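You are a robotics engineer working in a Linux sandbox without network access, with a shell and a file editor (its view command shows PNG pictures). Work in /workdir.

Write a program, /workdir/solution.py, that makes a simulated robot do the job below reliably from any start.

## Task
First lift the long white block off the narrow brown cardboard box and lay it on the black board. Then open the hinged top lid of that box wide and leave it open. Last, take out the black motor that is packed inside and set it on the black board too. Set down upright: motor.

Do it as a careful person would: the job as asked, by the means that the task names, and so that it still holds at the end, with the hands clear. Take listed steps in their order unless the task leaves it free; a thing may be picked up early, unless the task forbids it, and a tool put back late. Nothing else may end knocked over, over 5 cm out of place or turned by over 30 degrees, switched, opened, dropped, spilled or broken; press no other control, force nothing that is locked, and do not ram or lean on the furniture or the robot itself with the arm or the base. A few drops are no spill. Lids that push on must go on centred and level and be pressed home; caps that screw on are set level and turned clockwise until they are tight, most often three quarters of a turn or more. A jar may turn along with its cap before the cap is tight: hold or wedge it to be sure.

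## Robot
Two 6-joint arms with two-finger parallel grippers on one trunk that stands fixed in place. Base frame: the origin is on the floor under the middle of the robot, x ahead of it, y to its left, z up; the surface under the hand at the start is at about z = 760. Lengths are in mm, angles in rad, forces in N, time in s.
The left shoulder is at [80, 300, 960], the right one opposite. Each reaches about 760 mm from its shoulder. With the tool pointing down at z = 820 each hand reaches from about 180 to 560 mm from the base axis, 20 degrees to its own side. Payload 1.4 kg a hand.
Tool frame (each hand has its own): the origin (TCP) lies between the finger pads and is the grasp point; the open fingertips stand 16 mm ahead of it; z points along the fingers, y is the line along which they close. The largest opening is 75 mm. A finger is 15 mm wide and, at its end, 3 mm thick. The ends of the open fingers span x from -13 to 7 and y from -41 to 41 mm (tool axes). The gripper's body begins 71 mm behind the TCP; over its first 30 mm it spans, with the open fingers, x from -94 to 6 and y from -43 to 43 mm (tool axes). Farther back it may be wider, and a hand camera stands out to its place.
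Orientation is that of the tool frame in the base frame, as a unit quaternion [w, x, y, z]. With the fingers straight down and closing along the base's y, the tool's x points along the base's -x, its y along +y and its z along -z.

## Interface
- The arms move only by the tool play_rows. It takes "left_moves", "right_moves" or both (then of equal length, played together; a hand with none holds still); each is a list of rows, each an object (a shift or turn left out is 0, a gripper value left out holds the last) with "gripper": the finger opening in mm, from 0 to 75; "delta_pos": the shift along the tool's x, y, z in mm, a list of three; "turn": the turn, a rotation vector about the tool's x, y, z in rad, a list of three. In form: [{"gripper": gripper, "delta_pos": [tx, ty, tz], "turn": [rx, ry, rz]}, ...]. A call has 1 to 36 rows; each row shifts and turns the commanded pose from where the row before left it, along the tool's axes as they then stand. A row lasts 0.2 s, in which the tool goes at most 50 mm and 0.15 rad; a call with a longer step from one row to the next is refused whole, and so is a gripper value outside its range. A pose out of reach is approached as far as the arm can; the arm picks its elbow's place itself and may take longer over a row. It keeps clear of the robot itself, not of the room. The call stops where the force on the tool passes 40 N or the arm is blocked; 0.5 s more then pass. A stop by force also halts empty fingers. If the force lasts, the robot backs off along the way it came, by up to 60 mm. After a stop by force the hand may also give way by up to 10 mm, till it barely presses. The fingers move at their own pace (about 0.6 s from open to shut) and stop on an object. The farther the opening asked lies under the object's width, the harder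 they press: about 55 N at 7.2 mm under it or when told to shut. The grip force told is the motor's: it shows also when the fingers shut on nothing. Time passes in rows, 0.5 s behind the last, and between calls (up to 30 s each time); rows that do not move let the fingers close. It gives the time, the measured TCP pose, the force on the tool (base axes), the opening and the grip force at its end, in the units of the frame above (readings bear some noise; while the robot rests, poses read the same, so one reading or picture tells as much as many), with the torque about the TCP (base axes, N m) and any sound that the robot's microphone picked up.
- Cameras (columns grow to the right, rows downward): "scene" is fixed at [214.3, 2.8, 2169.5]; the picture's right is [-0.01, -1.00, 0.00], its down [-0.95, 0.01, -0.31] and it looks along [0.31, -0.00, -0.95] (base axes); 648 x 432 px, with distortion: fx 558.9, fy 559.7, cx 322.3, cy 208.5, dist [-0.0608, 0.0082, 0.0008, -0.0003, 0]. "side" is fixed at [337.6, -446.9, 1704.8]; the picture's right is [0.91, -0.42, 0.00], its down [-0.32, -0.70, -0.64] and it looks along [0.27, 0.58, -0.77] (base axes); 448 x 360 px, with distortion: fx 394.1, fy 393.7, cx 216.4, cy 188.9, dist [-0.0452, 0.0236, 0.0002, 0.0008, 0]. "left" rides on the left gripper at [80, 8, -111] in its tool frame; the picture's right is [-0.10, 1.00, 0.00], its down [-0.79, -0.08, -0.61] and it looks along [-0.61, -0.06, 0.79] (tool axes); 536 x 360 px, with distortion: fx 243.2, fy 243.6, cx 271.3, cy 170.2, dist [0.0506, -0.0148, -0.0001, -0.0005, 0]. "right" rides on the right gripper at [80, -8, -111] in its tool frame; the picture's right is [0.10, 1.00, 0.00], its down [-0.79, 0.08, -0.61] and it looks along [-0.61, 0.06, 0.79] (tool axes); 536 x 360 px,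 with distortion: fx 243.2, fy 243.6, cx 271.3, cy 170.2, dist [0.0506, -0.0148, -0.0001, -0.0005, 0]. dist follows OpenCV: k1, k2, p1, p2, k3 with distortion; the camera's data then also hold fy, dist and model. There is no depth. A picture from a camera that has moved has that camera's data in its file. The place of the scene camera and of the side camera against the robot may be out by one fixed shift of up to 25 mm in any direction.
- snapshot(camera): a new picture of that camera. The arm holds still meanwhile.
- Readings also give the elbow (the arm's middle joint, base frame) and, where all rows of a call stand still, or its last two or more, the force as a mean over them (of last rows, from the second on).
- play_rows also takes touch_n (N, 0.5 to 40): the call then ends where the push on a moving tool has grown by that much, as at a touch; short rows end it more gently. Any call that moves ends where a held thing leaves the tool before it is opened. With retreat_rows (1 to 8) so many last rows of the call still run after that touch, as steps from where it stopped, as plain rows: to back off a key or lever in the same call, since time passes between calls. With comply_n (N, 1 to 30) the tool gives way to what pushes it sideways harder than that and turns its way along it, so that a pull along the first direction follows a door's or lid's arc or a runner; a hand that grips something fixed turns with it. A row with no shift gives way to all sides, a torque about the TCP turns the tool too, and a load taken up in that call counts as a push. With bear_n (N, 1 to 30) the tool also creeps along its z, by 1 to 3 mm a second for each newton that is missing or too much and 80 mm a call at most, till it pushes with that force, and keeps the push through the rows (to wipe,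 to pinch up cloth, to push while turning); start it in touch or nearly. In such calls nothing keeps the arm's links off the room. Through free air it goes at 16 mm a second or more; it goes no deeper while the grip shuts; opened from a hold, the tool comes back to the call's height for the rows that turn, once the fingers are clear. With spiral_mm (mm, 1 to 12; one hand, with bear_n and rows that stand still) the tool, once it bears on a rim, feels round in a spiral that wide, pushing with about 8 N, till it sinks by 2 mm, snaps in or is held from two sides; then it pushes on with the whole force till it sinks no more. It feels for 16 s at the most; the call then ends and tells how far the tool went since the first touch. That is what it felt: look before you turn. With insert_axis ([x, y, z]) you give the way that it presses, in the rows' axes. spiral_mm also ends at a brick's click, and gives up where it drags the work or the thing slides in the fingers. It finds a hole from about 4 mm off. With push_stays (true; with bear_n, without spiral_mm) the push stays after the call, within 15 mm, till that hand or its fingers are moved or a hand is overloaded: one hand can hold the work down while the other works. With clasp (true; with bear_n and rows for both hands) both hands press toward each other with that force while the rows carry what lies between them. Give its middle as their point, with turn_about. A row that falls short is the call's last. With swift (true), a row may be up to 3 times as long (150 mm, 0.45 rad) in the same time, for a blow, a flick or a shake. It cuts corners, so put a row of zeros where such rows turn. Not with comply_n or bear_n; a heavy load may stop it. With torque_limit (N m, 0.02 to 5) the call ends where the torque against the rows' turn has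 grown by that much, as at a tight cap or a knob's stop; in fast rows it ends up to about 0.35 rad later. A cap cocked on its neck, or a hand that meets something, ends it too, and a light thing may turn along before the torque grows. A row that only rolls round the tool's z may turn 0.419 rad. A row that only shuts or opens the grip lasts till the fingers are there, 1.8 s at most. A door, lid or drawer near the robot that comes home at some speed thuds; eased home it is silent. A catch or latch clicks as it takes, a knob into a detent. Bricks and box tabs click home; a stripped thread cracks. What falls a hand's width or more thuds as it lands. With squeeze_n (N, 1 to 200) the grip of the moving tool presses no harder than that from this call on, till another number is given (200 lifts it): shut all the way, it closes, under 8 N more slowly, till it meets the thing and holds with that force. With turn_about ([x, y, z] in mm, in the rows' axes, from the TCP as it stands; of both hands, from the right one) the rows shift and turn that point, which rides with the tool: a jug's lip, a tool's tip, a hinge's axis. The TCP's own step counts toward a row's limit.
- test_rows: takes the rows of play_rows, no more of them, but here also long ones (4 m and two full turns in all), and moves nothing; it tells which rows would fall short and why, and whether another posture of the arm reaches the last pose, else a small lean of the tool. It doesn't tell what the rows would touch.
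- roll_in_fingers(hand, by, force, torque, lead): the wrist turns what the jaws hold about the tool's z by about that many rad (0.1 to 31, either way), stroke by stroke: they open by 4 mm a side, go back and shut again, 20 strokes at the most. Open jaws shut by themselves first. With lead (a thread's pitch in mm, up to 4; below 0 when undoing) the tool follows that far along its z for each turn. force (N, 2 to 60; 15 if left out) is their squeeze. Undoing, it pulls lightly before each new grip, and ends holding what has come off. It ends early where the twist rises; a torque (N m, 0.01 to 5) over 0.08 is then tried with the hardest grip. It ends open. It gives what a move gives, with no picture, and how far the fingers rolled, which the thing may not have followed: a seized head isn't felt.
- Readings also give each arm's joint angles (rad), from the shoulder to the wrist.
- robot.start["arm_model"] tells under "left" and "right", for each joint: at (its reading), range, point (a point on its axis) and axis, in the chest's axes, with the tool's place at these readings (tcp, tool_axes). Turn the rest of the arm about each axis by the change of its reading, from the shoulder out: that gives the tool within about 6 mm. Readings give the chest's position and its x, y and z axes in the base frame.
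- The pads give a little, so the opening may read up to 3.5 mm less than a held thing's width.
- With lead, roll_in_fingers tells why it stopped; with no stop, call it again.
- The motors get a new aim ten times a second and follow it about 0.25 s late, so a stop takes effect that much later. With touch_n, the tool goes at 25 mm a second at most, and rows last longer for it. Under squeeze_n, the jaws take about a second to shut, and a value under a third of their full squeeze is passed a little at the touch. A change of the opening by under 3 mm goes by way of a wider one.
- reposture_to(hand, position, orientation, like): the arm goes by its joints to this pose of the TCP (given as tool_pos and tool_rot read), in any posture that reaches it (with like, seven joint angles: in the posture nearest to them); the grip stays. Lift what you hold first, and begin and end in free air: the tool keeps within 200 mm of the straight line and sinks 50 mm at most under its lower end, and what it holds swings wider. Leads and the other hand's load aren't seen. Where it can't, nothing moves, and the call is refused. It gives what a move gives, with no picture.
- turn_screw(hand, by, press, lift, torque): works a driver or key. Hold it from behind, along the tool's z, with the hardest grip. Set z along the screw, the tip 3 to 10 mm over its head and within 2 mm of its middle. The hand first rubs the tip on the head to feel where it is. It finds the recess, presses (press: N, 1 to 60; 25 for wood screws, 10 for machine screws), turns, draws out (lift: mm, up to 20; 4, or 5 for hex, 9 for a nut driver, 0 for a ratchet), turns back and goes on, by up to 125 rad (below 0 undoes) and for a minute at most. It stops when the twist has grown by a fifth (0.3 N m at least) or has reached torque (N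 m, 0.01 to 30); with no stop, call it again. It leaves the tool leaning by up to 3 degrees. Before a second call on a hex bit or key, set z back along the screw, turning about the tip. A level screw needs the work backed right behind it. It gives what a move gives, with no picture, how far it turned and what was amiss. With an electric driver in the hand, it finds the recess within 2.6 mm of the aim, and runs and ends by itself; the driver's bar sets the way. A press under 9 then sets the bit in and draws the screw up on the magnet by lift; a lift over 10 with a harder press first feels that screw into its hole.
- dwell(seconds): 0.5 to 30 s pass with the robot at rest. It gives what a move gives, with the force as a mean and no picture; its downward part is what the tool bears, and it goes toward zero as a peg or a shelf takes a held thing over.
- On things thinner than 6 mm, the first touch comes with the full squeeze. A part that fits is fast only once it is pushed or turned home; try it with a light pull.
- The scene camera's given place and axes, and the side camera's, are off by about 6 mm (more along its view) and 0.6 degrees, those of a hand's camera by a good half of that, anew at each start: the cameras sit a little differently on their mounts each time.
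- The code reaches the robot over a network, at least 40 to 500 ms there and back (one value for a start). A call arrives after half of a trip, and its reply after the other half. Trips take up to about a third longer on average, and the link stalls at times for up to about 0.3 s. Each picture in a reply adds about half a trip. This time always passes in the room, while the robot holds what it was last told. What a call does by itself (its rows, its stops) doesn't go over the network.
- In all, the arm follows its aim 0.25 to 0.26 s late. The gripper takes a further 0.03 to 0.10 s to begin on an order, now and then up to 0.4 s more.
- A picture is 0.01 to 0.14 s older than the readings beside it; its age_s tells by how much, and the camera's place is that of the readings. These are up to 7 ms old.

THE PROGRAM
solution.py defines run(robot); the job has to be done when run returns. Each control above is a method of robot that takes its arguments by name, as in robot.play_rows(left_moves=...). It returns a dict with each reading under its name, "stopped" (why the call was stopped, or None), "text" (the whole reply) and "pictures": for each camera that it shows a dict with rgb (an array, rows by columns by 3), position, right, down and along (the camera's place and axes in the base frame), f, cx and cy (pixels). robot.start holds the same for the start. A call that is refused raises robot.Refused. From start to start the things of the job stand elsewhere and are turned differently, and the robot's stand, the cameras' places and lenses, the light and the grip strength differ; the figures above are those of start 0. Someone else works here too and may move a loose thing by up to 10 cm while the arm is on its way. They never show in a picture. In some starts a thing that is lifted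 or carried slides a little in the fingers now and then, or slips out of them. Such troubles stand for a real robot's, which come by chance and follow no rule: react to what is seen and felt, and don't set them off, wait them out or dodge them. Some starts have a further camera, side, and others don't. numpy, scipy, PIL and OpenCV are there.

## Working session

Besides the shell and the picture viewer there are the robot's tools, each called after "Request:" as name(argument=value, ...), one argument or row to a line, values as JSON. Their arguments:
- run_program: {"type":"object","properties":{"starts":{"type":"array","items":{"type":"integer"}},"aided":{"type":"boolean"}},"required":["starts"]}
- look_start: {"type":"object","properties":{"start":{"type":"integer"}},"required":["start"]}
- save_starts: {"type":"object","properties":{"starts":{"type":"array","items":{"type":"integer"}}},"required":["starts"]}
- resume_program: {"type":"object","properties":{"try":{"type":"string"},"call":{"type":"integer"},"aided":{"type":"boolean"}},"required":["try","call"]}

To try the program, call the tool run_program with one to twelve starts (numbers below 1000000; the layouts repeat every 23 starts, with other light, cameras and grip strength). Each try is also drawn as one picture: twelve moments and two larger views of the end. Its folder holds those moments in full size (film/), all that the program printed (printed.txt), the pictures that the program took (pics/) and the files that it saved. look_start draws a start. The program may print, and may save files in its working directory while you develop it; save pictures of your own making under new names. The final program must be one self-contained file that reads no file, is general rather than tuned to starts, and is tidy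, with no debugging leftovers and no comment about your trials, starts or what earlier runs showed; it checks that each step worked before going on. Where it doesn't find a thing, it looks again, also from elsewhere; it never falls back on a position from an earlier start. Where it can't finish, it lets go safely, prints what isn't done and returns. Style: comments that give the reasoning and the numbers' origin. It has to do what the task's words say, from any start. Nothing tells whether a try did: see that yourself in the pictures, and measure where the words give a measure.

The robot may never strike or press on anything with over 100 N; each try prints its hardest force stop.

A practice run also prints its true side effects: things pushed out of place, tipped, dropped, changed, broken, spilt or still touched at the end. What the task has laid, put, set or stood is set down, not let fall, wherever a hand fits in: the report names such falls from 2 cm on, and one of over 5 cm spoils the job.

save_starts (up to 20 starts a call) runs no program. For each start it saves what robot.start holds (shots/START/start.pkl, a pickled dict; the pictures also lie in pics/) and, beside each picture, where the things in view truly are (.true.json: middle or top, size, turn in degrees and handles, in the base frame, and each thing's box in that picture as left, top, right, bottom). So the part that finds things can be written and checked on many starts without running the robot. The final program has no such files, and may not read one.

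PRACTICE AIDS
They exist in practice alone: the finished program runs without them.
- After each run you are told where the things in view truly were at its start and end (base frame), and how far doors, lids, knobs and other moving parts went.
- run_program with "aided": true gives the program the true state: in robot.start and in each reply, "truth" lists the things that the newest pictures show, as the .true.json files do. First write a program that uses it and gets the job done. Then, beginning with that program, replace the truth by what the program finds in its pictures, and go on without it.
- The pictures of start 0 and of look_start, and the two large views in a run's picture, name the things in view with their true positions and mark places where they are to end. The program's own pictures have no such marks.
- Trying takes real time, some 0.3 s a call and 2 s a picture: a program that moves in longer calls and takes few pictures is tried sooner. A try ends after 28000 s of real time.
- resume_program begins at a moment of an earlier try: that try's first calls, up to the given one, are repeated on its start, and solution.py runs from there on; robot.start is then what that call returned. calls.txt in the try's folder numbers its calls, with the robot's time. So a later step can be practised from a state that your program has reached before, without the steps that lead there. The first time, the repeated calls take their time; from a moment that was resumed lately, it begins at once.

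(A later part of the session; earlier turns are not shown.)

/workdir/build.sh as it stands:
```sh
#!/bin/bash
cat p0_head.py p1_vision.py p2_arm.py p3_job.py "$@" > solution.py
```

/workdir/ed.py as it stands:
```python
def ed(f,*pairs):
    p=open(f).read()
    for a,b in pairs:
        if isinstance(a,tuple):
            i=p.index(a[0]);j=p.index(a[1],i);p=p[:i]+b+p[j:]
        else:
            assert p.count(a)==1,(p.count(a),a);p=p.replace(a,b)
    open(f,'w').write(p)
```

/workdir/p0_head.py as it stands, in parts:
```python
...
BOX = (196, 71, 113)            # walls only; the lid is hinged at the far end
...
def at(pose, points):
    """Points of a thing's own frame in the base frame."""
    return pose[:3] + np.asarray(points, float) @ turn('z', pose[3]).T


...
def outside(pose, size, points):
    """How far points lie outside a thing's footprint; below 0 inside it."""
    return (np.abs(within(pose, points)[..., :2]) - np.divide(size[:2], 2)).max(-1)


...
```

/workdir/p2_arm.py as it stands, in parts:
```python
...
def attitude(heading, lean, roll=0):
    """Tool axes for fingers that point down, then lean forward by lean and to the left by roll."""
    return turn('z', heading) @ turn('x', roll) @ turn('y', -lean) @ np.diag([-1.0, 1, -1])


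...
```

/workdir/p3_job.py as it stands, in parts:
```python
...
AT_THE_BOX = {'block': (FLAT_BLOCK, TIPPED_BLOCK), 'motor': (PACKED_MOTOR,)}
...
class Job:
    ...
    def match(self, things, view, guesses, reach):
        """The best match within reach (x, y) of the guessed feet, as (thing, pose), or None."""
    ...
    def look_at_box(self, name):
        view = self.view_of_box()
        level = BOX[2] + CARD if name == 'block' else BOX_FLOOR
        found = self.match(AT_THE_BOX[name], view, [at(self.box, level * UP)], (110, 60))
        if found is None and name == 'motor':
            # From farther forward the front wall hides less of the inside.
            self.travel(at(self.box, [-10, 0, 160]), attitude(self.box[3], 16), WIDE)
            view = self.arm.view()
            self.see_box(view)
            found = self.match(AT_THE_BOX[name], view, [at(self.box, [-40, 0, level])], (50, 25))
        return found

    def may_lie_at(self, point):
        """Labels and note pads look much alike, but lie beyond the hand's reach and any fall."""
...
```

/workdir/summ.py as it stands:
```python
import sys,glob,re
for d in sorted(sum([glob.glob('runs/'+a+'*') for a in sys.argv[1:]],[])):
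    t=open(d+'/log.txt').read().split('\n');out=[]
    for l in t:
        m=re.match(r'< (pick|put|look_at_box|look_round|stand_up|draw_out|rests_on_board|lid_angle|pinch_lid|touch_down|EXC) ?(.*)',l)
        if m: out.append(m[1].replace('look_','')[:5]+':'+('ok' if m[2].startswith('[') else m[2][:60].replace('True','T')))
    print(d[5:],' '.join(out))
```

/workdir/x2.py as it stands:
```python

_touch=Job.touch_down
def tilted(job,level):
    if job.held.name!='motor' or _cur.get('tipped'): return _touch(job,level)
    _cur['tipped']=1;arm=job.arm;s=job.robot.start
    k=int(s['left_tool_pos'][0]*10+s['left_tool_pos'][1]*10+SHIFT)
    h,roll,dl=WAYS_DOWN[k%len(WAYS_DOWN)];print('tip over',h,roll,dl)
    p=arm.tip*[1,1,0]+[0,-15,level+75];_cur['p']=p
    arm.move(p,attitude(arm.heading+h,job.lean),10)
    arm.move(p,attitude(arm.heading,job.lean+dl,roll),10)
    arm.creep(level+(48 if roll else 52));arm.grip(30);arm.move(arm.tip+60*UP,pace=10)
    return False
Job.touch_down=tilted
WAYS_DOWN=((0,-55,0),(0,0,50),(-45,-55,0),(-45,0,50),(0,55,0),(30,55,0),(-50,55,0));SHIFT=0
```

```bash
cd /workdir; for f in p0_head p1_vision p2_arm p3_job; do cp $f.py old/${f}_c7.py; done
python3 - <<'E'
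from ed import ed
ed('p3_job.py',
("""            found = self.match(AT_THE_BOX[name], view, [at(self.box, [-40, 0, level])], (50, 25))
        return found
""","""            found = self.match(AT_THE_BOX[name], view, [at(self.box, [-40, 0, level])], (50, 25))
        # What lies on the table beside the box may pass for something smaller at the lid's level.
        return found if found and outside(self.box, BOX, found[1][:3]) < 0 else None
"""))
ed('x2.py',("attitude(arm.heading+h,job.lean)","attitude(arm.heading+h,job.held.lean)"),("job.lean+dl","job.held.lean+dl"))
E
./build.sh dbg.py x2.py
```

```text
(no output)
```

Request:
run_program(
  starts=[0,1,6,8],
  aided=true,
)

```text
start 0: the program ran to its end; ended at 175 s after 157 calls; force stops 0; side effects: none; picture: runs/031_start0/film.png
truly, at the start (base frame, mm): white block middle [592.0, 156.0, 883.0]; black board middle [515.0, -78.0, 768.0], turned -170.0 degrees; cardboard box lid middle [588.0, 160.0, 874.0], turned to -0.0 degrees (shut 0.0, open 150.0); yellow sticky flag middle [524.0, -318.0, 760.0], turned 138.0 degrees; flat usb plug middle [466.0, 456.0, 764.0], turned -5.0 degrees; small screwdriver middle [563.0, -394.0, 767.0], turned -53.0 degrees; usb lead middle [616.0, 304.0, 764.0]; cardboard box middle [591.0, 160.0, 816.0], turned 90.0 degrees; data plug middle [562.0, 456.0, 764.0], turned 30.0 degrees; eraser middle [450.0, -520.0, 766.0], turned -110.0 degrees; sticky note pad middle [610.0, -439.0, 769.0], turned -70.0 degrees; yellow sticky flag middle [513.0, -42.0, 779.0], turned 101.0 degrees; yellow pencil middle [664.0, -426.0, 764.0], turned -92.0 degrees; yellow sticky flag middle [518.0, 24.0, 777.0], turned 8.0 degrees; data lead middle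 [717.0, 243.0, 766.0]; jog button middle [630.0, 570.0, 803.0], slid to -0.0 (shut 0.0, open 3.0)
truly, at the end (base frame, mm): white block middle [432.0, -88.0, 785.0]; black board middle [515.0, -78.0, 768.0], turned -170.0 degrees; cardboard box lid middle [769.0, 159.0, 936.0], turned to 142.3 degrees (shut 0.0, open 150.0); long stepper motor middle [422.0, -20.0, 810.0], turned 117.0 degrees; yellow sticky flag middle [513.0, -42.0, 779.0], turned 101.0 degrees; yellow sticky flag middle [518.0, 24.0, 777.0], turned 8.0 degrees; eraser middle [450.0, -520.0, 766.0], turned -110.0 degrees; marker pen middle [460.0, -650.0, 769.0], turned -78.0 degrees; cardboard box middle [591.0, 161.0, 816.0], turned 89.0 degrees; yellow sticky flag middle [524.0, -318.0, 760.0], turned 138.0 degrees; small screwdriver middle [563.0, -394.0, 767.0], turned -53.0 degrees; sticky note pad middle [610.0, -439.0, 769.0], turned -70.0 degrees; driver bit middle [629.0, -398.0, 763.0], turned -88.0 degrees; yellow jar lid middle [711.0, -494.0, 844.0], turned -90.0 degrees; sponge middle [470.0, -820.0, 776.0]; yellow pencil middle [664.0, -426.0, 764.0], turned -92.0 degrees
truly, parts that move: cardboard box lid turns from 0 (shut) to 150 (open) degrees: -0 at the start, -0 to 142.3 on the way, 142.3 at the end; jog button slides from 0 (shut) to 3 (open) mm: -0 at the start, -0 to -0 on the way, -0 at the end; red stop knob slides from 0 (shut) to 7 (open) mm: 0 at the start, 0 to 0 on the way, 0 at the end; self test button slides from 0 (shut) to 2 (open) mm: -0 at the start, -0 to -0 on the way, -0 at the end; control box power switch turns from -9 (shut) to 9 (open) degrees: 9 at the start, 9 to 9 on the way, 9 at the end; home button slides from 0 (shut) to 2 (open) mm: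 -0 at the start, -0 to -0 on the way, -0 at the end; clear button slides from 0 (shut) to 2 (open) mm: -0 at the start, -0 to -0 on the way, -0 at the end
tip over 30 55 0
Not done: the motor upright on the board (a place is out of reach).
The hand could not be taken away (a place is out of reach).

start 1: the program ran to its end; ended at 219 s after 191 calls; force stops 0; side effects: none; picture: runs/031_start1/film.png
truly, at the start (base frame, mm): white block middle [613.0, 160.0, 883.0]; black board middle [492.0, -98.0, 768.0], turned -96.0 degrees; cardboard box lid middle [588.0, 160.0, 874.0], turned to -0.0 degrees (shut 0.0, open 150.0); yellow sticky flag middle [524.0, -318.0, 760.0], turned 138.0 degrees; flat usb plug middle [466.0, 456.0, 764.0], turned -5.0 degrees; small screwdriver middle [563.0, -394.0, 767.0], turned -53.0 degrees; yellow sticky flag middle [459.0, -87.0, 779.0], turned 174.0 degrees; usb lead middle [616.0, 304.0, 764.0]; cardboard box middle [591.0, 160.0, 816.0], turned 90.0 degrees; eraser middle [450.0, -520.0, 766.0], turned -110.0 degrees; yellow sticky flag middle [395.0, -66.0, 777.0], turned 81.0 degrees; driver bit middle [629.0, -398.0, 763.0], turned -88.0 degrees; sticky note pad middle [610.0, -439.0, 769.0], turned -70.0 degrees; yellow pencil middle [664.0, -426.0, 764.0], turned -92.0 degrees; data lead middle [717.0, 243.0, 766.0]; jog button middle [630.0, 570.0, 803.0], slid to -0.0 (shut 0.0, open 3.0)
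truly, at the end (base frame, mm): white block middle [458.0, 28.0, 785.0]; black board middle [492.0, -98.0, 768.0], turned -96.0 degrees; cardboard box lid middle [768.0, 159.0, 935.0], turned to 143.3 degrees (shut 0.0, open 150.0); long stepper motor middle [583.0, 6.0, 810.0], turned 40.0 degrees; eraser middle [450.0, -520.0, 766.0], turned -110.0 degrees; marker pen middle [460.0, -650.0, 769.0], turned -78.0 degrees; cardboard box middle [588.0, 160.0, 816.0], turned 90.0 degrees; data plug middle [562.0, 456.0, 764.0], turned 30.0 degrees; usb lead middle [616.0, 304.0, 764.0]; yellow sticky flag middle [524.0, -318.0, 760.0], turned 138.0 degrees; small screwdriver middle [563.0, -394.0, 767.0], turned -53.0 degrees; sticky note pad middle [610.0, -439.0, 769.0], turned -70.0 degrees; driver bit middle [629.0, -398.0, 763.0], turned -88.0 degrees; yellow jar lid middle [711.0, -494.0, 844.0], turned -90.0 degrees; yellow pencil middle [664.0, -426.0, 764.0], turned -92.0 degrees; sponge middle [470.0, -820.0, 776.0]
truly, parts that move: cardboard box lid turns from 0 (shut) to 150 (open) degrees: -0 at the start, -0 to 143.3 on the way, 143.3 at the end; jog button slides from 0 (shut) to 3 (open) mm: -0 at the start, -0 to -0 on the way, -0 at the end; red stop knob slides from 0 (shut) to 7 (open) mm: 0 at the start, 0 to 0 on the way, 0 at the end; self test button slides from 0 (shut) to 2 (open) mm: -0 at the start, -0 to -0 on the way, -0 at the end; home button slides from 0 (shut) to 2 (open) mm: -0 at the start, -0 to -0 on the way, -0 at the end; clear button slides from 0 (shut) to 2 (open) mm: -0 at the start, -0 to -0 on the way, -0 at the end; control box power switch turns from -9 (shut) to 9 (open) degrees: 9 at the start, 9 to 9 on the way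, 9 at the end
tip over -50 55 0

start 6: the program ran to its end; ended at 217 s after 198 calls; force stops 0; side effects: none; picture: runs/031_start6/film.png
truly, at the start (base frame, mm): white block middle [603.0, 141.0, 883.0]; black board middle [506.0, -157.0, 769.0], turned 7.0 degrees; cardboard box lid middle [588.0, 160.0, 874.0], turned to -0.0 degrees (shut 0.0, open 150.0); yellow sticky flag middle [498.0, -258.0, 777.0], turned -175.0 degrees; yellow sticky flag middle [524.0, -318.0, 760.0], turned 138.0 degrees; yellow sticky flag middle [506.0, -192.0, 779.0], turned -82.0 degrees; flat usb plug middle [466.0, 456.0, 764.0], turned -5.0 degrees; small screwdriver middle [563.0, -394.0, 767.0], turned -53.0 degrees; usb lead middle [616.0, 304.0, 764.0]; cardboard box middle [591.0, 160.0, 816.0], turned 90.0 degrees; eraser middle [450.0, -520.0, 766.0], turned -110.0 degrees; data plug middle [562.0, 456.0, 764.0], turned 30.0 degrees; driver bit middle [629.0, -398.0, 763.0], turned -88.0 degrees; sticky note pad middle [610.0, -439.0, 769.0], turned -70.0 degrees; yellow pencil middle [664.0, -426.0, 764.0], turned -92.0 degrees; data lead middle [717.0, 243.0, 766.0]
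truly, at the end (base frame, mm): white block middle [420.0, -141.0, 785.0]; black board middle [506.0, -157.0, 769.0], turned 7.0 degrees; cardboard box lid middle [761.0, 161.0, 938.0], turned to 140.9 degrees (shut 0.0, open 150.0); long stepper motor middle [431.0, -70.0, 811.0], turned 84.0 degrees; eraser middle [450.0, -520.0, 766.0], turned -110.0 degrees; flat usb plug middle [466.0, 456.0, 764.0], turned -5.0 degrees; marker pen middle [460.0, -650.0, 769.0], turned -78.0 degrees; cardboard box middle [585.0, 162.0, 816.0], turned 90.0 degrees; data plug middle [562.0, 456.0, 764.0], turned 30.0 degrees; usb lead middle [616.0, 304.0, 764.0]; yellow sticky flag middle [524.0, -318.0, 760.0], turned 138.0 degrees; sticky note pad middle [610.0, -439.0, 769.0], turned -70.0 degrees; small screwdriver middle [563.0, -394.0, 767.0], turned -53.0 degrees; yellow sticky flag middle [498.0, -258.0, 777.0], turned -175.0 degrees; driver bit middle [629.0, -398.0, 763.0], turned -88.0 degrees; sponge middle [470.0, -820.0, 776.0]
truly, parts that move: cardboard box lid turns from 0 (shut) to 150 (open) degrees: -0 at the start, -0 to 140.9 on the way, 140.9 at the end; jog button slides from 0 (shut) to 3 (open) mm: -0 at the start, -0 to -0 on the way, -0 at the end; red stop knob slides from 0 (shut) to 7 (open) mm: 0 at the start, 0 to 0 on the way, 0 at the end; self test button slides from 0 (shut) to 2 (open) mm: -0 at the start, -0 to -0 on the way, -0 at the end; control box power switch turns from -9 (shut) to 9 (open) degrees: 9 at the start, 9 to 9 on the way, 9 at the end; home button slides from 0 (shut) to 2 (open) mm: -0 at the start, -0 to -0 on the way, -0 at the end; clear button slides from 0 (shut) to 2 (open) mm: -0 at the start, -0 to -0 on the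 way, -0 at the end
tip over 0 55 0

start 8: the program ran to its end; ended at 69 s after 48 calls; force stops 0; side effects: none; picture: runs/031_start8/film.png
truly, at the start (base frame, mm): white block middle [634.0, 151.0, 883.0]; black board middle [532.0, -131.0, 769.0], turned 81.0 degrees; cardboard box lid middle [588.0, 160.0, 874.0], turned to -0.0 degrees (shut 0.0, open 150.0); yellow sticky flag middle [524.0, -318.0, 760.0], turned 138.0 degrees; flat usb plug middle [466.0, 456.0, 764.0], turned -5.0 degrees; small screwdriver middle [563.0, -394.0, 767.0], turned -53.0 degrees; usb lead middle [616.0, 304.0, 764.0]; cardboard box middle [591.0, 160.0, 816.0], turned 90.0 degrees; eraser middle [450.0, -520.0, 766.0], turned -110.0 degrees; data plug middle [562.0, 456.0, 764.0], turned 30.0 degrees; yellow sticky flag middle [564.0, -143.0, 779.0], turned -9.0 degrees; driver bit middle [629.0, -398.0, 763.0], turned -88.0 degrees; sticky note pad middle [610.0, -439.0, 769.0], turned -70.0 degrees; yellow sticky flag middle [627.0, -167.0, 777.0], turned -102.0 degrees; yellow pencil middle [664.0, -426.0, 764.0], turned -92.0 degrees; data lead middle [717.0, 243.0, 766.0]
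truly, at the end (base frame, mm): white block middle [470.0, -182.0, 785.0]; black board middle [532.0, -131.0, 769.0], turned 81.0 degrees; cardboard box lid middle [588.0, 160.0, 874.0], turned to -0.0 degrees (shut 0.0, open 150.0); eraser middle [450.0, -520.0, 766.0], turned -110.0 degrees; flat usb plug middle [466.0, 456.0, 764.0], turned -5.0 degrees; marker pen middle [460.0, -650.0, 769.0], turned -78.0 degrees; cardboard box middle [591.0, 160.0, 816.0], turned 90.0 degrees; data plug middle [562.0, 456.0, 764.0], turned 30.0 degrees; usb lead middle [616.0, 304.0, 764.0]; yellow sticky flag middle [524.0, -318.0, 760.0], turned 138.0 degrees; sticky note pad middle [610.0, -439.0, 769.0], turned -70.0 degrees; small screwdriver middle [563.0, -394.0, 767.0], turned -53.0 degrees; driver bit middle [629.0, -398.0, 763.0], turned -88.0 degrees; sponge middle [470.0, -820.0, 776.0]; yellow jar lid middle [711.0, -494.0, 844.0], turned -90.0 degrees; yellow pencil middle [664.0, -426.0, 764.0], turned -92.0 degrees
truly, parts that move: cardboard box lid turns from 0 (shut) to 150 (open) degrees: -0 at the start, -0 to -0 on the way, -0 at the end; jog button slides from 0 (shut) to 3 (open) mm: -0 at the start, -0 to -0 on the way, -0 at the end; red stop knob slides from 0 (shut) to 7 (open) mm: 0 at the start, 0 to 0 on the way, 0 at the end; control box power switch turns from -9 (shut) to 9 (open) degrees: 9 at the start, 9 to 9 on the way, 9 at the end; self test button slides from 0 (shut) to 2 (open) mm: -0 at the start, -0 to -0 on the way, -0 at the end; home button slides from 0 (shut) to 2 (open) mm: -0 at the start, -0 to -0 on the way, -0 at the end; clear button slides from 0 (shut) to 2 (open) mm: -0 at the start, -0 to -0 on the way, -0 at the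 end
Not done: the block on the board, the lid wide open, the motor upright on the board (a place is out of reach).
```

```bash
cd /workdir; python3 summ.py 031; tail -32 runs/031_start8/log.txt | cut -c1-170; echo; tail -45 runs/031_start0/log.txt | cut -c1-170
```

```text
031_start0 at_bo:ok pick:T touch:T put:T round:ok rests:T lid_a:0 pinch:T lid_a:0 pinch:T lid_a:28 lid_a:140 at_bo:ok pick:T put:False EXC:look_at_box Unfinished('a place is out of reach') EXC:transfer Unfinished('a place is out of reach') EXC:withdraw Unfinished('a place is out of reach')
031_start1 at_bo:ok pick:T touch:T put:T round:ok rests:T lid_a:0 pinch:T lid_a:28 lid_a:145 at_bo:ok pick:T put:False at_bo:None round:ok pick:T touch:T put:T round:ok rests:T round:ok rests:T lid_a:145
031_start6 at_bo:ok pick:T touch:T put:T round:ok rests:T lid_a:0 pinch:T lid_a:28 lid_a:140 at_bo:ok pick:T put:False at_bo:None round:ok pick:T put:False at_bo:None round:ok pick:T touch:T put:T round:ok rests:T round:ok rests:T lid_a:140
031_start8 at_bo:ok pick:T touch:T put:T EXC:look_round Unfinished('a place is out of reach') EXC:transfer Unfinished('a place is out of reach')
   t44 mv 6 tip [ 454.3 -172.   806.6] aim [ 458.6 -171.6  808.1] lean 40 bend 34 F [-8 12  1] op 22.3  
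  view 9 block [461,-177,812] top 821 | board [532,-131] 81 | lid -0 | box [591,160,816] 90 0
     fit ['BOARD_TOP']  [ 534.6 -127.2  761.6   81.5] [-0.7  0.1] 0.92 36
   t46 mv 3 tip [ 461.5 -175.4  797.5] aim [ 458.6 -171.6  790.1] lean 42 bend 35 F [ 2 -6  1] op 22.3  
> touch_down 778.0750459280413
   t47 mv 1 tip [ 461.7 -176.   795.8] aim [ 461.5 -175.4  794.5] lean 42 bend 35 F [0 0 2] op 22.3  
   t48 mv 1 tip [ 460.4 -174.3  790.5] aim [ 461.7 -176.   792.8] lean 42 bend 36 F [ 0 -1  2] op 22.3  
   t48 mv 1 tip [ 460.5 -174.3  788.5] aim [ 460.4 -174.3  787.5] lean 42 bend 36 F [-2  3  2] op 22.3  
   t50 mv 1 tip [ 461.2 -175.5  786.7] aim [ 460.5 -174.3  785.5] lean 42 bend 36 F [-1  0  2] op 22.3  
   t50 mv 1 tip [ 461.5 -174.9  783.9] aim [ 461.2 -175.5  783.7] lean 42 bend 37 F [ 0 -1  1] op 22.3  
   t52 mv 1 tip [ 462.2 -175.3  780.4] aim [ 461.5 -174.9  780.9] lean 42 bend 37 F [ 4 -6  0] op 22.3  
   t52 mv 1 tip [ 463.1 -175.9  779.8] aim [ 462.2 -175.3  777.4] lean 42 bend 37 F [-3  3  2] op 22.3  
   t53 mv 1 tip [ 463.2 -176.1  779.7] aim [ 463.1 -175.9  776.8] lean 42 bend 37 F [-3  3  3] op 22.3  
< touch_down True
   t55 grip 1 tip [ 463.5 -176.3  780.6] aim None lean 42 bend 37 F [ 2 -2  0] op 44.1  
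   t56 mv 3 tip [ 460.2 -170.4  788. ] aim [ 463.5 -176.3  815.6] lean 40 bend 34 F [-5  6 -1] op 44.1  
< put True
> look_round block
   t59 mv 6 tip [ 393.2 -170.7  931.6] aim [ 388.2 -170.4  933. ] lean 40 bend 30 F [ 3 -6 -1] op 44.1  
   t61 mv 6 tip [ 160.9 -160.1  945.4] aim [ 162.1 -158.6  936.4] lean 15 bend 27 F [-2 12 -4] op 75.1  
  view 10 block [470,-182,785] top 793 | board [532,-131] 81 | lid -0
     fit ['BOARD_TOP']  [ 513.5 -119.6  762.1   81.2] [-0.6 -0.4] 0.97 71
     fit ['BLOCK_FLAT'] W [ 467.  -177.4  778.4    0. ] [0. 0.] 0.00 6
     fit ['BLOCK_ON_EDGE'] W [ 467.  -177.4  778.4    0. ] [0. 0.] 0.00 2
     fit ['BLOCK_FLAT'] W [ 345.5 -268.3  778.4   -8.1] [-0. -0.] 0.26 43
     fit ['BLOCK_ON_EDGE'] W [ 345.5 -268.2  778.4   -8.2] [-0. -0.] 0.29 42
< EXC look_round Unfinished('a place is out of reach')
< EXC transfer Unfinished('a place is out of reach')
> withdraw
   t65 grip 1 tip [ 161.  -159.7  946.2] aim None lean 15 bend 27 F [-1  5 -3] op 75.1  
   t69 mv 13 tip [353.8 303.3 950.2] aim [359.9 300.  949.2] lean 10 bend 86 F [-6 -1 -4] op 75.1  
< withdraw None

   t140 mv 1 tip [584.9 162.3 823.6] aim [585.5 162.1 823.4] lean 29 bend 59 F [-2 -1  1] op 14.0  
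   t140 mv 1 tip [585.9 162.4 821.5] aim [584.9 162.3 820.6] lean 29 bend 59 F [0 0 2] op 14.0  
   t141 mv 1 tip [586.5 162.2 819. ] aim [585.9 162.4 818.5] lean 29 bend 59 F [1 0 2] op 14.0  
   t142 mv 1 tip [586.4 162.2 818.9] aim [586.5 162.2 817.8] lean 29 bend 59 F [1 0 2] op 14.0  
   t143 mv 1 tip [586.6 162.1 818.1] aim [586.4 162.2 817.7] lean 29 bend 60 F [1 0 1] op 14.0  
   t144 mv 1 tip [586.7 162.1 817.9] aim [586.6 162.1 816.9] lean 29 bend 60 F [ 0 -1  2] op 14.0  
   t145 mv 1 tip [586.5 162.1 816. ] aim [586.7 162.1 816.7] lean 29 bend 60 F [-3  0  2] op 14.0  
   t146 mv 1 tip [586.8 162.2 816.4] aim [586.5 162.1 818. ] lean 29 bend 60 F [ 3 -1  0] op 14.0  
   t147 grip 1 tip [587.4 162.  814.9] aim None lean 30 bend 60 F [ 2 -2  2] op 4.4  
< pick True
> put
> choose_spot motor
< choose_spot [413.8 -15.7 782.3  -0.4]
   t150 mv 12 tip [578.4 164.  931.5] aim [587.4 162.  950.1] lean 26 bend 34 F [-9  2 -7] op 4.4  
   t151 mv 2 tip [582.  163.4 932.7] aim [587.4 162.  950.1] lean 27 bend 33 F [-2  0 -5] op 4.4  
   t152 mv 2 tip [587.7 161.4 947.6] aim [587.4 162.  950.1] lean 29 bend 33 F [-7  3 -8] op 4.4  
   t154 mv 5 tip [494.2 -17.6 962.3] aim [490.3 -16.9 950.1] lean 32 bend 34 F [-8  8 -8] op 4.4  
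  view 33 block [432,-88,785] top 793 | board [515,-78] -170 | lid 142.3 | motor [499,-15,943] 88 4 | box [591,161,816] 89 0
     fit ['BOARD_TOP']  [509.3 -83.1 765.   11.2] [-0.3  0.5] 1.00 29
   t156 mv 7 tip [412.4 -11.4 850. ] aim [409.8 -15.6 860.5] lean 29 bend 76 F [ 5 -6 -5] op 4.4  
  view 34 block [432,-88,785] top 793 | board [515,-78] -170 | lid 142.3 | motor [421,-4,830] 89 3 | box [591,161,816] 89 0
     fit ['BOARD_TOP']  [507.8 -84.6 765.8  10.9] [-0.7  1.6] 1.00 44
   t158 mv 2 tip [411.7 -14.4 841.1] aim [409.8 -15.6 842.5] lean 30 bend 79 F [ 1  0 -5] op 4.4  
   t159 mv 5 tip [412.4 -34.4 869.4] aim [411.7 -29.4 857.3] lean 29 bend 58 F [-4  7 -4] op 4.4  
   t161 mv 10 tip [421.8 -44.  863.2] aim [411.7 -29.4 857.3] lean 31 bend 20 F [-6  9 -6] op 4.4  
   t162 mv 1 tip [420.1 -42.7 859.4] aim [421.8 -44.  860.2] lean 31 bend 20 F [ 4 -5 -3] op 4.4  
   t162 mv 1 tip [414.6 -35.9 849.3] aim [420.1 -42.7 856.4] lean 31 bend 22 F [-2  4 -4] op 4.4  
   t163 mv 1 tip [415.2 -36.7 848.1] aim [414.6 -35.9 846.3] lean 31 bend 22 F [ 5 -6 -2] op 4.4  
   t164 mv 1 tip [414.4 -35.2 841.4] aim [415.2 -36.7 845.1] lean 32 bend 23 F [ 1 -1 -4] op 4.4  
   t165 mv 1 tip [414.6 -35.4 839.1] aim [414.4 -35.2 838.4] lean 32 bend 24 F [ 6 -7 -4] op 4.4  
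   t166 mv 1 tip [414.6 -35.6 836.1] aim [414.6 -35.4 836.1] lean 32 bend 25 F [ 6 -8 -3] op 4.4  
   t167 mv 1 tip [414.1 -35.4 833.3] aim [414.6 -35.6 833.1] lean 31 bend 26 F [ 2 -2 -3] op 4.4  
   t168 mv 1 tip [414.8 -35.1 830.2] aim [414.1 -35.4 831.2] lean 31 bend 27 F [ 2 -1 -3] op 4.4  
   t168 mv 1 tip [413.9 -35.  830.9] aim [414.8 -35.1 832.2] lean 31 bend 27 F [ 3 -4 -5] op 4.4  
   t169 grip 1 tip [416.7 -33.4 843.1] aim None lean 32 bend 27 F [-1  0 -1] op 30.3  
   t171 mv 6 tip [429.9 -49.1 883.6] aim [416.7 -33.4 903.1] lean 32 bend 18 F [ 3 -2  0] op 30.3  
< put False
   t172 grip 1 tip [429.9 -49.  883.5] aim None lean 32 bend 18 F [0 0 0] op 30.3  
   t174 mv 6 tip [375.  -42.2 906.2] aim [369.9 -49.  918.5] lean 32 bend 31 F [ 4 -6 -1] op 30.3  
> look_at_box motor
< EXC look_at_box Unfinished('a place is out of reach')
< EXC transfer Unfinished('a place is out of reach')
> withdraw
   t175 grip 1 tip [374.9 -42.  906.1] aim None lean 32 bend 31 F [ 0  2 -2] op 40.1  
< EXC withdraw Unfinished('a place is out of reach')
```

```bash
cd /workdir; cat t24.py; cat off.py; grep -h "choose_spot \[" runs/028_start54/log.txt runs/031_start8/log.txt; grep -n "drawn_in" p3_job.py
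```

```text
from data import *
import sys,time
exec(open('p0_head.py').read()+open('p1_vision.py').read()+open('p2_arm.py').read()+open('p3_job.py').read())
np.set_printoptions(precision=0,suppress=True,linewidth=200)
class Fake:
    def __init__(s,n): s.start=start(n)
    def snapshot(s,camera): return s.start
for n in range(23):
    j=Job(Fake(n));j.find_box_and_board();T=truth(n)
    sh=np.r_[T['cardboard box']['centre'][:2]-j.box[:2],0,0];j.box+=sh;j.board+=sh
    t=time.time();j.kept=j.choose_spot(STANDING_MOTOR);t=time.time()-t
    bp=blockpose(T['white block']);pose=np.r_[bp[:2],875,bp[2]]
    hold,ax,op=j.plan_grip(FLAT_BLOCK,pose);lean=np.degrees(np.arctan2(-ax[2,0],-ax[2,2]))
    th=FLAT_BLOCK._replace(holds=[(-np.hypot(*hold[:2]),0,0)],lean=lean-2)
    b=j.choose_spot(th);rb=j.room(th,b[None,:3],b[3]);j.placed['block']=th,b+[8,8,0,0]
    j.lid=140;m=j.box+[0,0,3,0];hold,ax,op=j.plan_grip(PACKED_MOTOR,m);l2=np.degrees(np.arctan2(-ax[2,0],-ax[2,2]))
    th=PACKED_MOTOR._replace(holds=[(-4,0,50.5)],lean=l2-2);s=j.choose_spot(th)
    print(n,'board',j.board[:2],'kept',j.kept[[0,1,3]],j.room(STANDING_MOTOR,j.kept[None,:3],j.kept[3]),'block %.0f'%lean,b[[0,1,3]],rb,'motor %.0f'%l2,'gap %.0f'%j.clearance(at(m,hold),ax,hand_points(14)),s[[0,1,3]],j.room(th,s[None,:3],s[3]),'%.1fs'%t)
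print(cKDTree(np.zeros((0,2))).query(np.ones((2,3,2)),distance_upper_bound=60)[0])
from data import *
import time,sys,types
exec(open('p0_head.py').read()+open('p1_vision.py').read()+open('p2_arm.py').read())
np.set_printoptions(precision=1,suppress=True,linewidth=200)
class Fake:
    def __init__(s,n): s.start=start(n)
    def snapshot(s,camera): return s.r
def load(arm,f):
    r,l=pickle.load(open(f,'rb'));arm.robot.r=r;arm.reading=l;return arm.view()
def overlay(im,view,outline,fit):
    px,_,_=project(view,outline,np.r_[fit.pose,fit.tilt])
    for q,a,g in zip(px,fit.seen,fit.found):
        if a: cv2.circle(im,tuple(np.int32(q*16)),14,(0,200,0) if g else (0,0,255),-1,cv2.LINE_AA,4)
def bgr(v): return np.ascontiguousarray(v.rgb[:,:,::-1].astype(np.uint8))
< choose_spot [527.5 -10.  775.6   0.7]
< choose_spot [ 469.9 -149.2  775.6  -39.4]
< choose_spot [546.1  -8.3 779.5   0.4]
< choose_spot [534.2  -6.6 779.5   0.5]
< choose_spot [546.1  -8.3 779.5   0.8]
< choose_spot [536.8 -12.  778.1   0.1]
< choose_spot [ 462.4 -172.9  778.1  -19.6]
61:    def drawn_in(self, tip, axes):
76:            if not arm.move(self.drawn_in(place, frame), frame, *rest):
416:            arm.move(self.drawn_in(top, arm.axes), pace=6)
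471:        if self.arm.move(self.drawn_in(tip, axes), axes, pace):
542:            arm.move(self.drawn_in(arm.tip + 35 * UP, arm.axes), pace=12)
671:            if not arm.move(self.drawn_in(at(box, on_lid(angle, radius)), axes), axes, 15):
```

```bash
cd /workdir; for s in 1 6; do echo == $s; awk '/choose_spot motor/{n++} n>=2' runs/031_start$s/log.txt | grep -E "^[<>]|view|grip" | cut -c1-175 | sed 's/block \[[^|]*|//; s/board \[[^|]*|//' | head -60; done
```

```text
== 1
> choose_spot motor
< choose_spot [573.4   4.5 783.4   1. ]
  view 26   lid 143.3 | motor [532,7,944] 88 3 | box [588,160,816] 90 0
  view 27   lid 143.3 | motor [572,12,839] 90 2 | box [588,160,816] 90 0
   t156 grip 1 tip [578.  -15.5 839.9] aim None lean 61 bend 65 F [ 1 -2 -2] op 30.5  
< put False
   t159 grip 1 tip [580.  -13.6 905.4] aim None lean 63 bend 61 F [ 0  2 -2] op 30.5  
> look_at_box motor
  view 28   lid 143.3 | motor [618,23,810] 40 0 | box [588,160,816] 90 0
  view 29   lid 143.3 | motor [618,23,810] 40 0 | box [588,160,816] 90 0
< look_at_box None
> look_round motor
  view 30   lid 143.3 | motor [618,23,810] 40 0 | box [588,160,816] 90 0
< look_round [615.6  17.8 783.   40.8] (42, 42, 67) 24
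> plan_grip motor
< plan_grip [-3.1  2.6 50.5] head 1 lean 38 roll 0 24.0
> pick motor 24.0
  view 31   lid 143.3 | motor [618,23,810] 40 0 | box [588,160,816] 90 0
  view 32   lid 143.3 | motor [618,23,810] 40 0 | box [588,160,816] 90 0
   t183 grip 1 tip [616.3  16.9 834.3] aim None lean 38 bend 34 F [0 0 0] op 4.5  
< pick True
> put
> choose_spot motor
< choose_spot [576.    2.6 783.1   0.9]
  view 33   lid 143.3 | motor [614,23,818] 40 2 | box [588,160,816] 90 0
  view 34   lid 143.3 | motor [577,9,842] 40 1 | box [588,160,816] 90 0
> touch_down 783.1200527754113
< touch_down True
   t200 grip 1 tip [587.4  -5.2 841.6] aim None lean 43 bend 52 F [ 1 -2  0] op 29.8  
< put True
> look_round motor
  view 35   lid 143.3 | motor [583,6,810] 40 0 | box [588,160,816] 90 0
< look_round [579.   -1.4 782.  -48.8] (42, 42, 67) 24
> rests_on_board motor
< rests_on_board True
< transfer None
> transfer block
> look_round block
  view 36   lid 143.3 | motor [583,6,810] 40 0 | box [588,160,816] 90 0
< look_round [455.7  19.1 779.2  -0.3] (118, 24, 16) 44
> rests_on_board block
< rests_on_board True
< transfer None
> open_lid
> lid_angle
  view 37   lid 143.3 | motor [583,6,810] 40 0 | box [588,160,816] 90 0
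> gape
< gape 28
< lid_angle 145
< open_lid None
> withdraw
   t218 grip 1 tip [ 472.9  155.7 1004.4] aim None lean 16 bend 40 F [-6  2 -3] op 74.9  
< withdraw None
== 6
> choose_spot motor
< choose_spot [486.6 -73.8 780.7   0.2]
  view 29   lid 140.9 | motor [432,-73,935] 88 2 | box [585,162,816] 90 0
  view 30   lid 140.9 | motor [487,-74,844] 90 1 | box [585,162,816] 90 0
   t141 grip 1 tip [488.8 -90.4 851. ] aim None lean 33 bend 14 F [-2  3 -2] op 30.5  
< put False
   t142 grip 1 tip [493.3 -94.7 878.6] aim None lean 35 bend 3 F [-2  3  0] op 30.5  
> look_at_box motor
  view 31   lid 140.9 | motor [487,-85,811] 86 0 | box [585,162,816] 90 0
  view 32   lid 140.9 | motor [487,-85,811] 86 0 | box [585,162,816] 90 0
< look_at_box None
> look_round motor
  view 33   lid 140.9 | motor [487,-85,811] 86 0 | box [585,162,816] 90 0
< look_round [485.3 -83.5 779.7 -92.7] (42, 42, 67) 24
> plan_grip motor
< plan_grip [ 0.2 -4.  50.5] head 0 lean 35 roll 0 24.0
> pick motor 24.0
  view 34   lid 140.9 | motor [487,-85,811] 86 0 | box [585,162,816] 90 0
  view 35   lid 140.9 | motor [487,-85,811] 86 0 | box [585,162,816] 90 0
   t165 grip 1 tip [485.  -85.1 826.8] aim None lean 35 bend 37 F [-6  7  0] op 4.6  
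< pick True
> put
> choose_spot motor
< choose_spot [511.9 -57.9 776.7   0.4]
  view 36   lid 140.9 | motor [485,-84,825] 86 2 | box [585,162,816] 90 0
< put False
   t171 grip 1 tip [518.7 -64.5 880.3] aim None lean 38 bend 34 F [ 2 -2 -2] op 24.1  
> look_at_box motor
  view 37   lid 140.9 | motor [496,-74,811] 84 0 | box [585,162,816] 90 0
  view 38   lid 140.9 | motor [496,-74,811] 84 0 | box [585,162,816] 90 0
< look_at_box None
> look_round motor
  view 39   lid 140.9 | motor [496,-74,811] 84 0 | box [585,162,816] 90 0
< look_round [494.3 -71.8 779.1 -95.4] (42, 42, 67) 24
> plan_grip motor
< plan_grip [ 0.4 -4.  50.5] head 0 lean 32 roll 0 24.0
> pick motor 24.0
  view 40   lid 140.9 | motor [496,-74,811] 84 0 | box [585,162,816] 90 0
  view 41   lid 140.9 | motor [496,-74,811] 84 0 | box [585,162,816] 90 0
   t192 grip 1 tip [494.  -73.3 827.8] aim None lean 32 bend 33 F [-6  6  1] op 4.5  
< pick True
> put
> choose_spot motor
< choose_spot [427.8 -69.2 776.1   0.3]
  view 42   lid 140.9 | motor [495,-74,830] 83 1 | box [585,162,816] 90 0
  view 43   lid 140.9 | motor [426,-64,825] 83 2 | box [585,162,816] 90 0
> touch_down 776.1442919474578
< touch_down True
   t201 grip 1 tip [431.8 -75.2 841. ] aim None lean 34 bend 58 F [ 2 -3 -1] op 29.5  
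< put True
> look_round motor
  view 44   lid 140.9 | motor [431,-70,811] 84 0 | box [585,162,816] 90 0
< look_round [429.2 -69.1 779.3  -4.7] (42, 42, 67) 24
> rests_on_board motor
< rests_on_board True
< transfer None
> transfer block
> look_round block
  view 45   lid 140.9 | motor [431,-70,811] 84 0
< look_round [ 417.6 -138.8  778.8  -20.8] (118, 24, 16) 44
```

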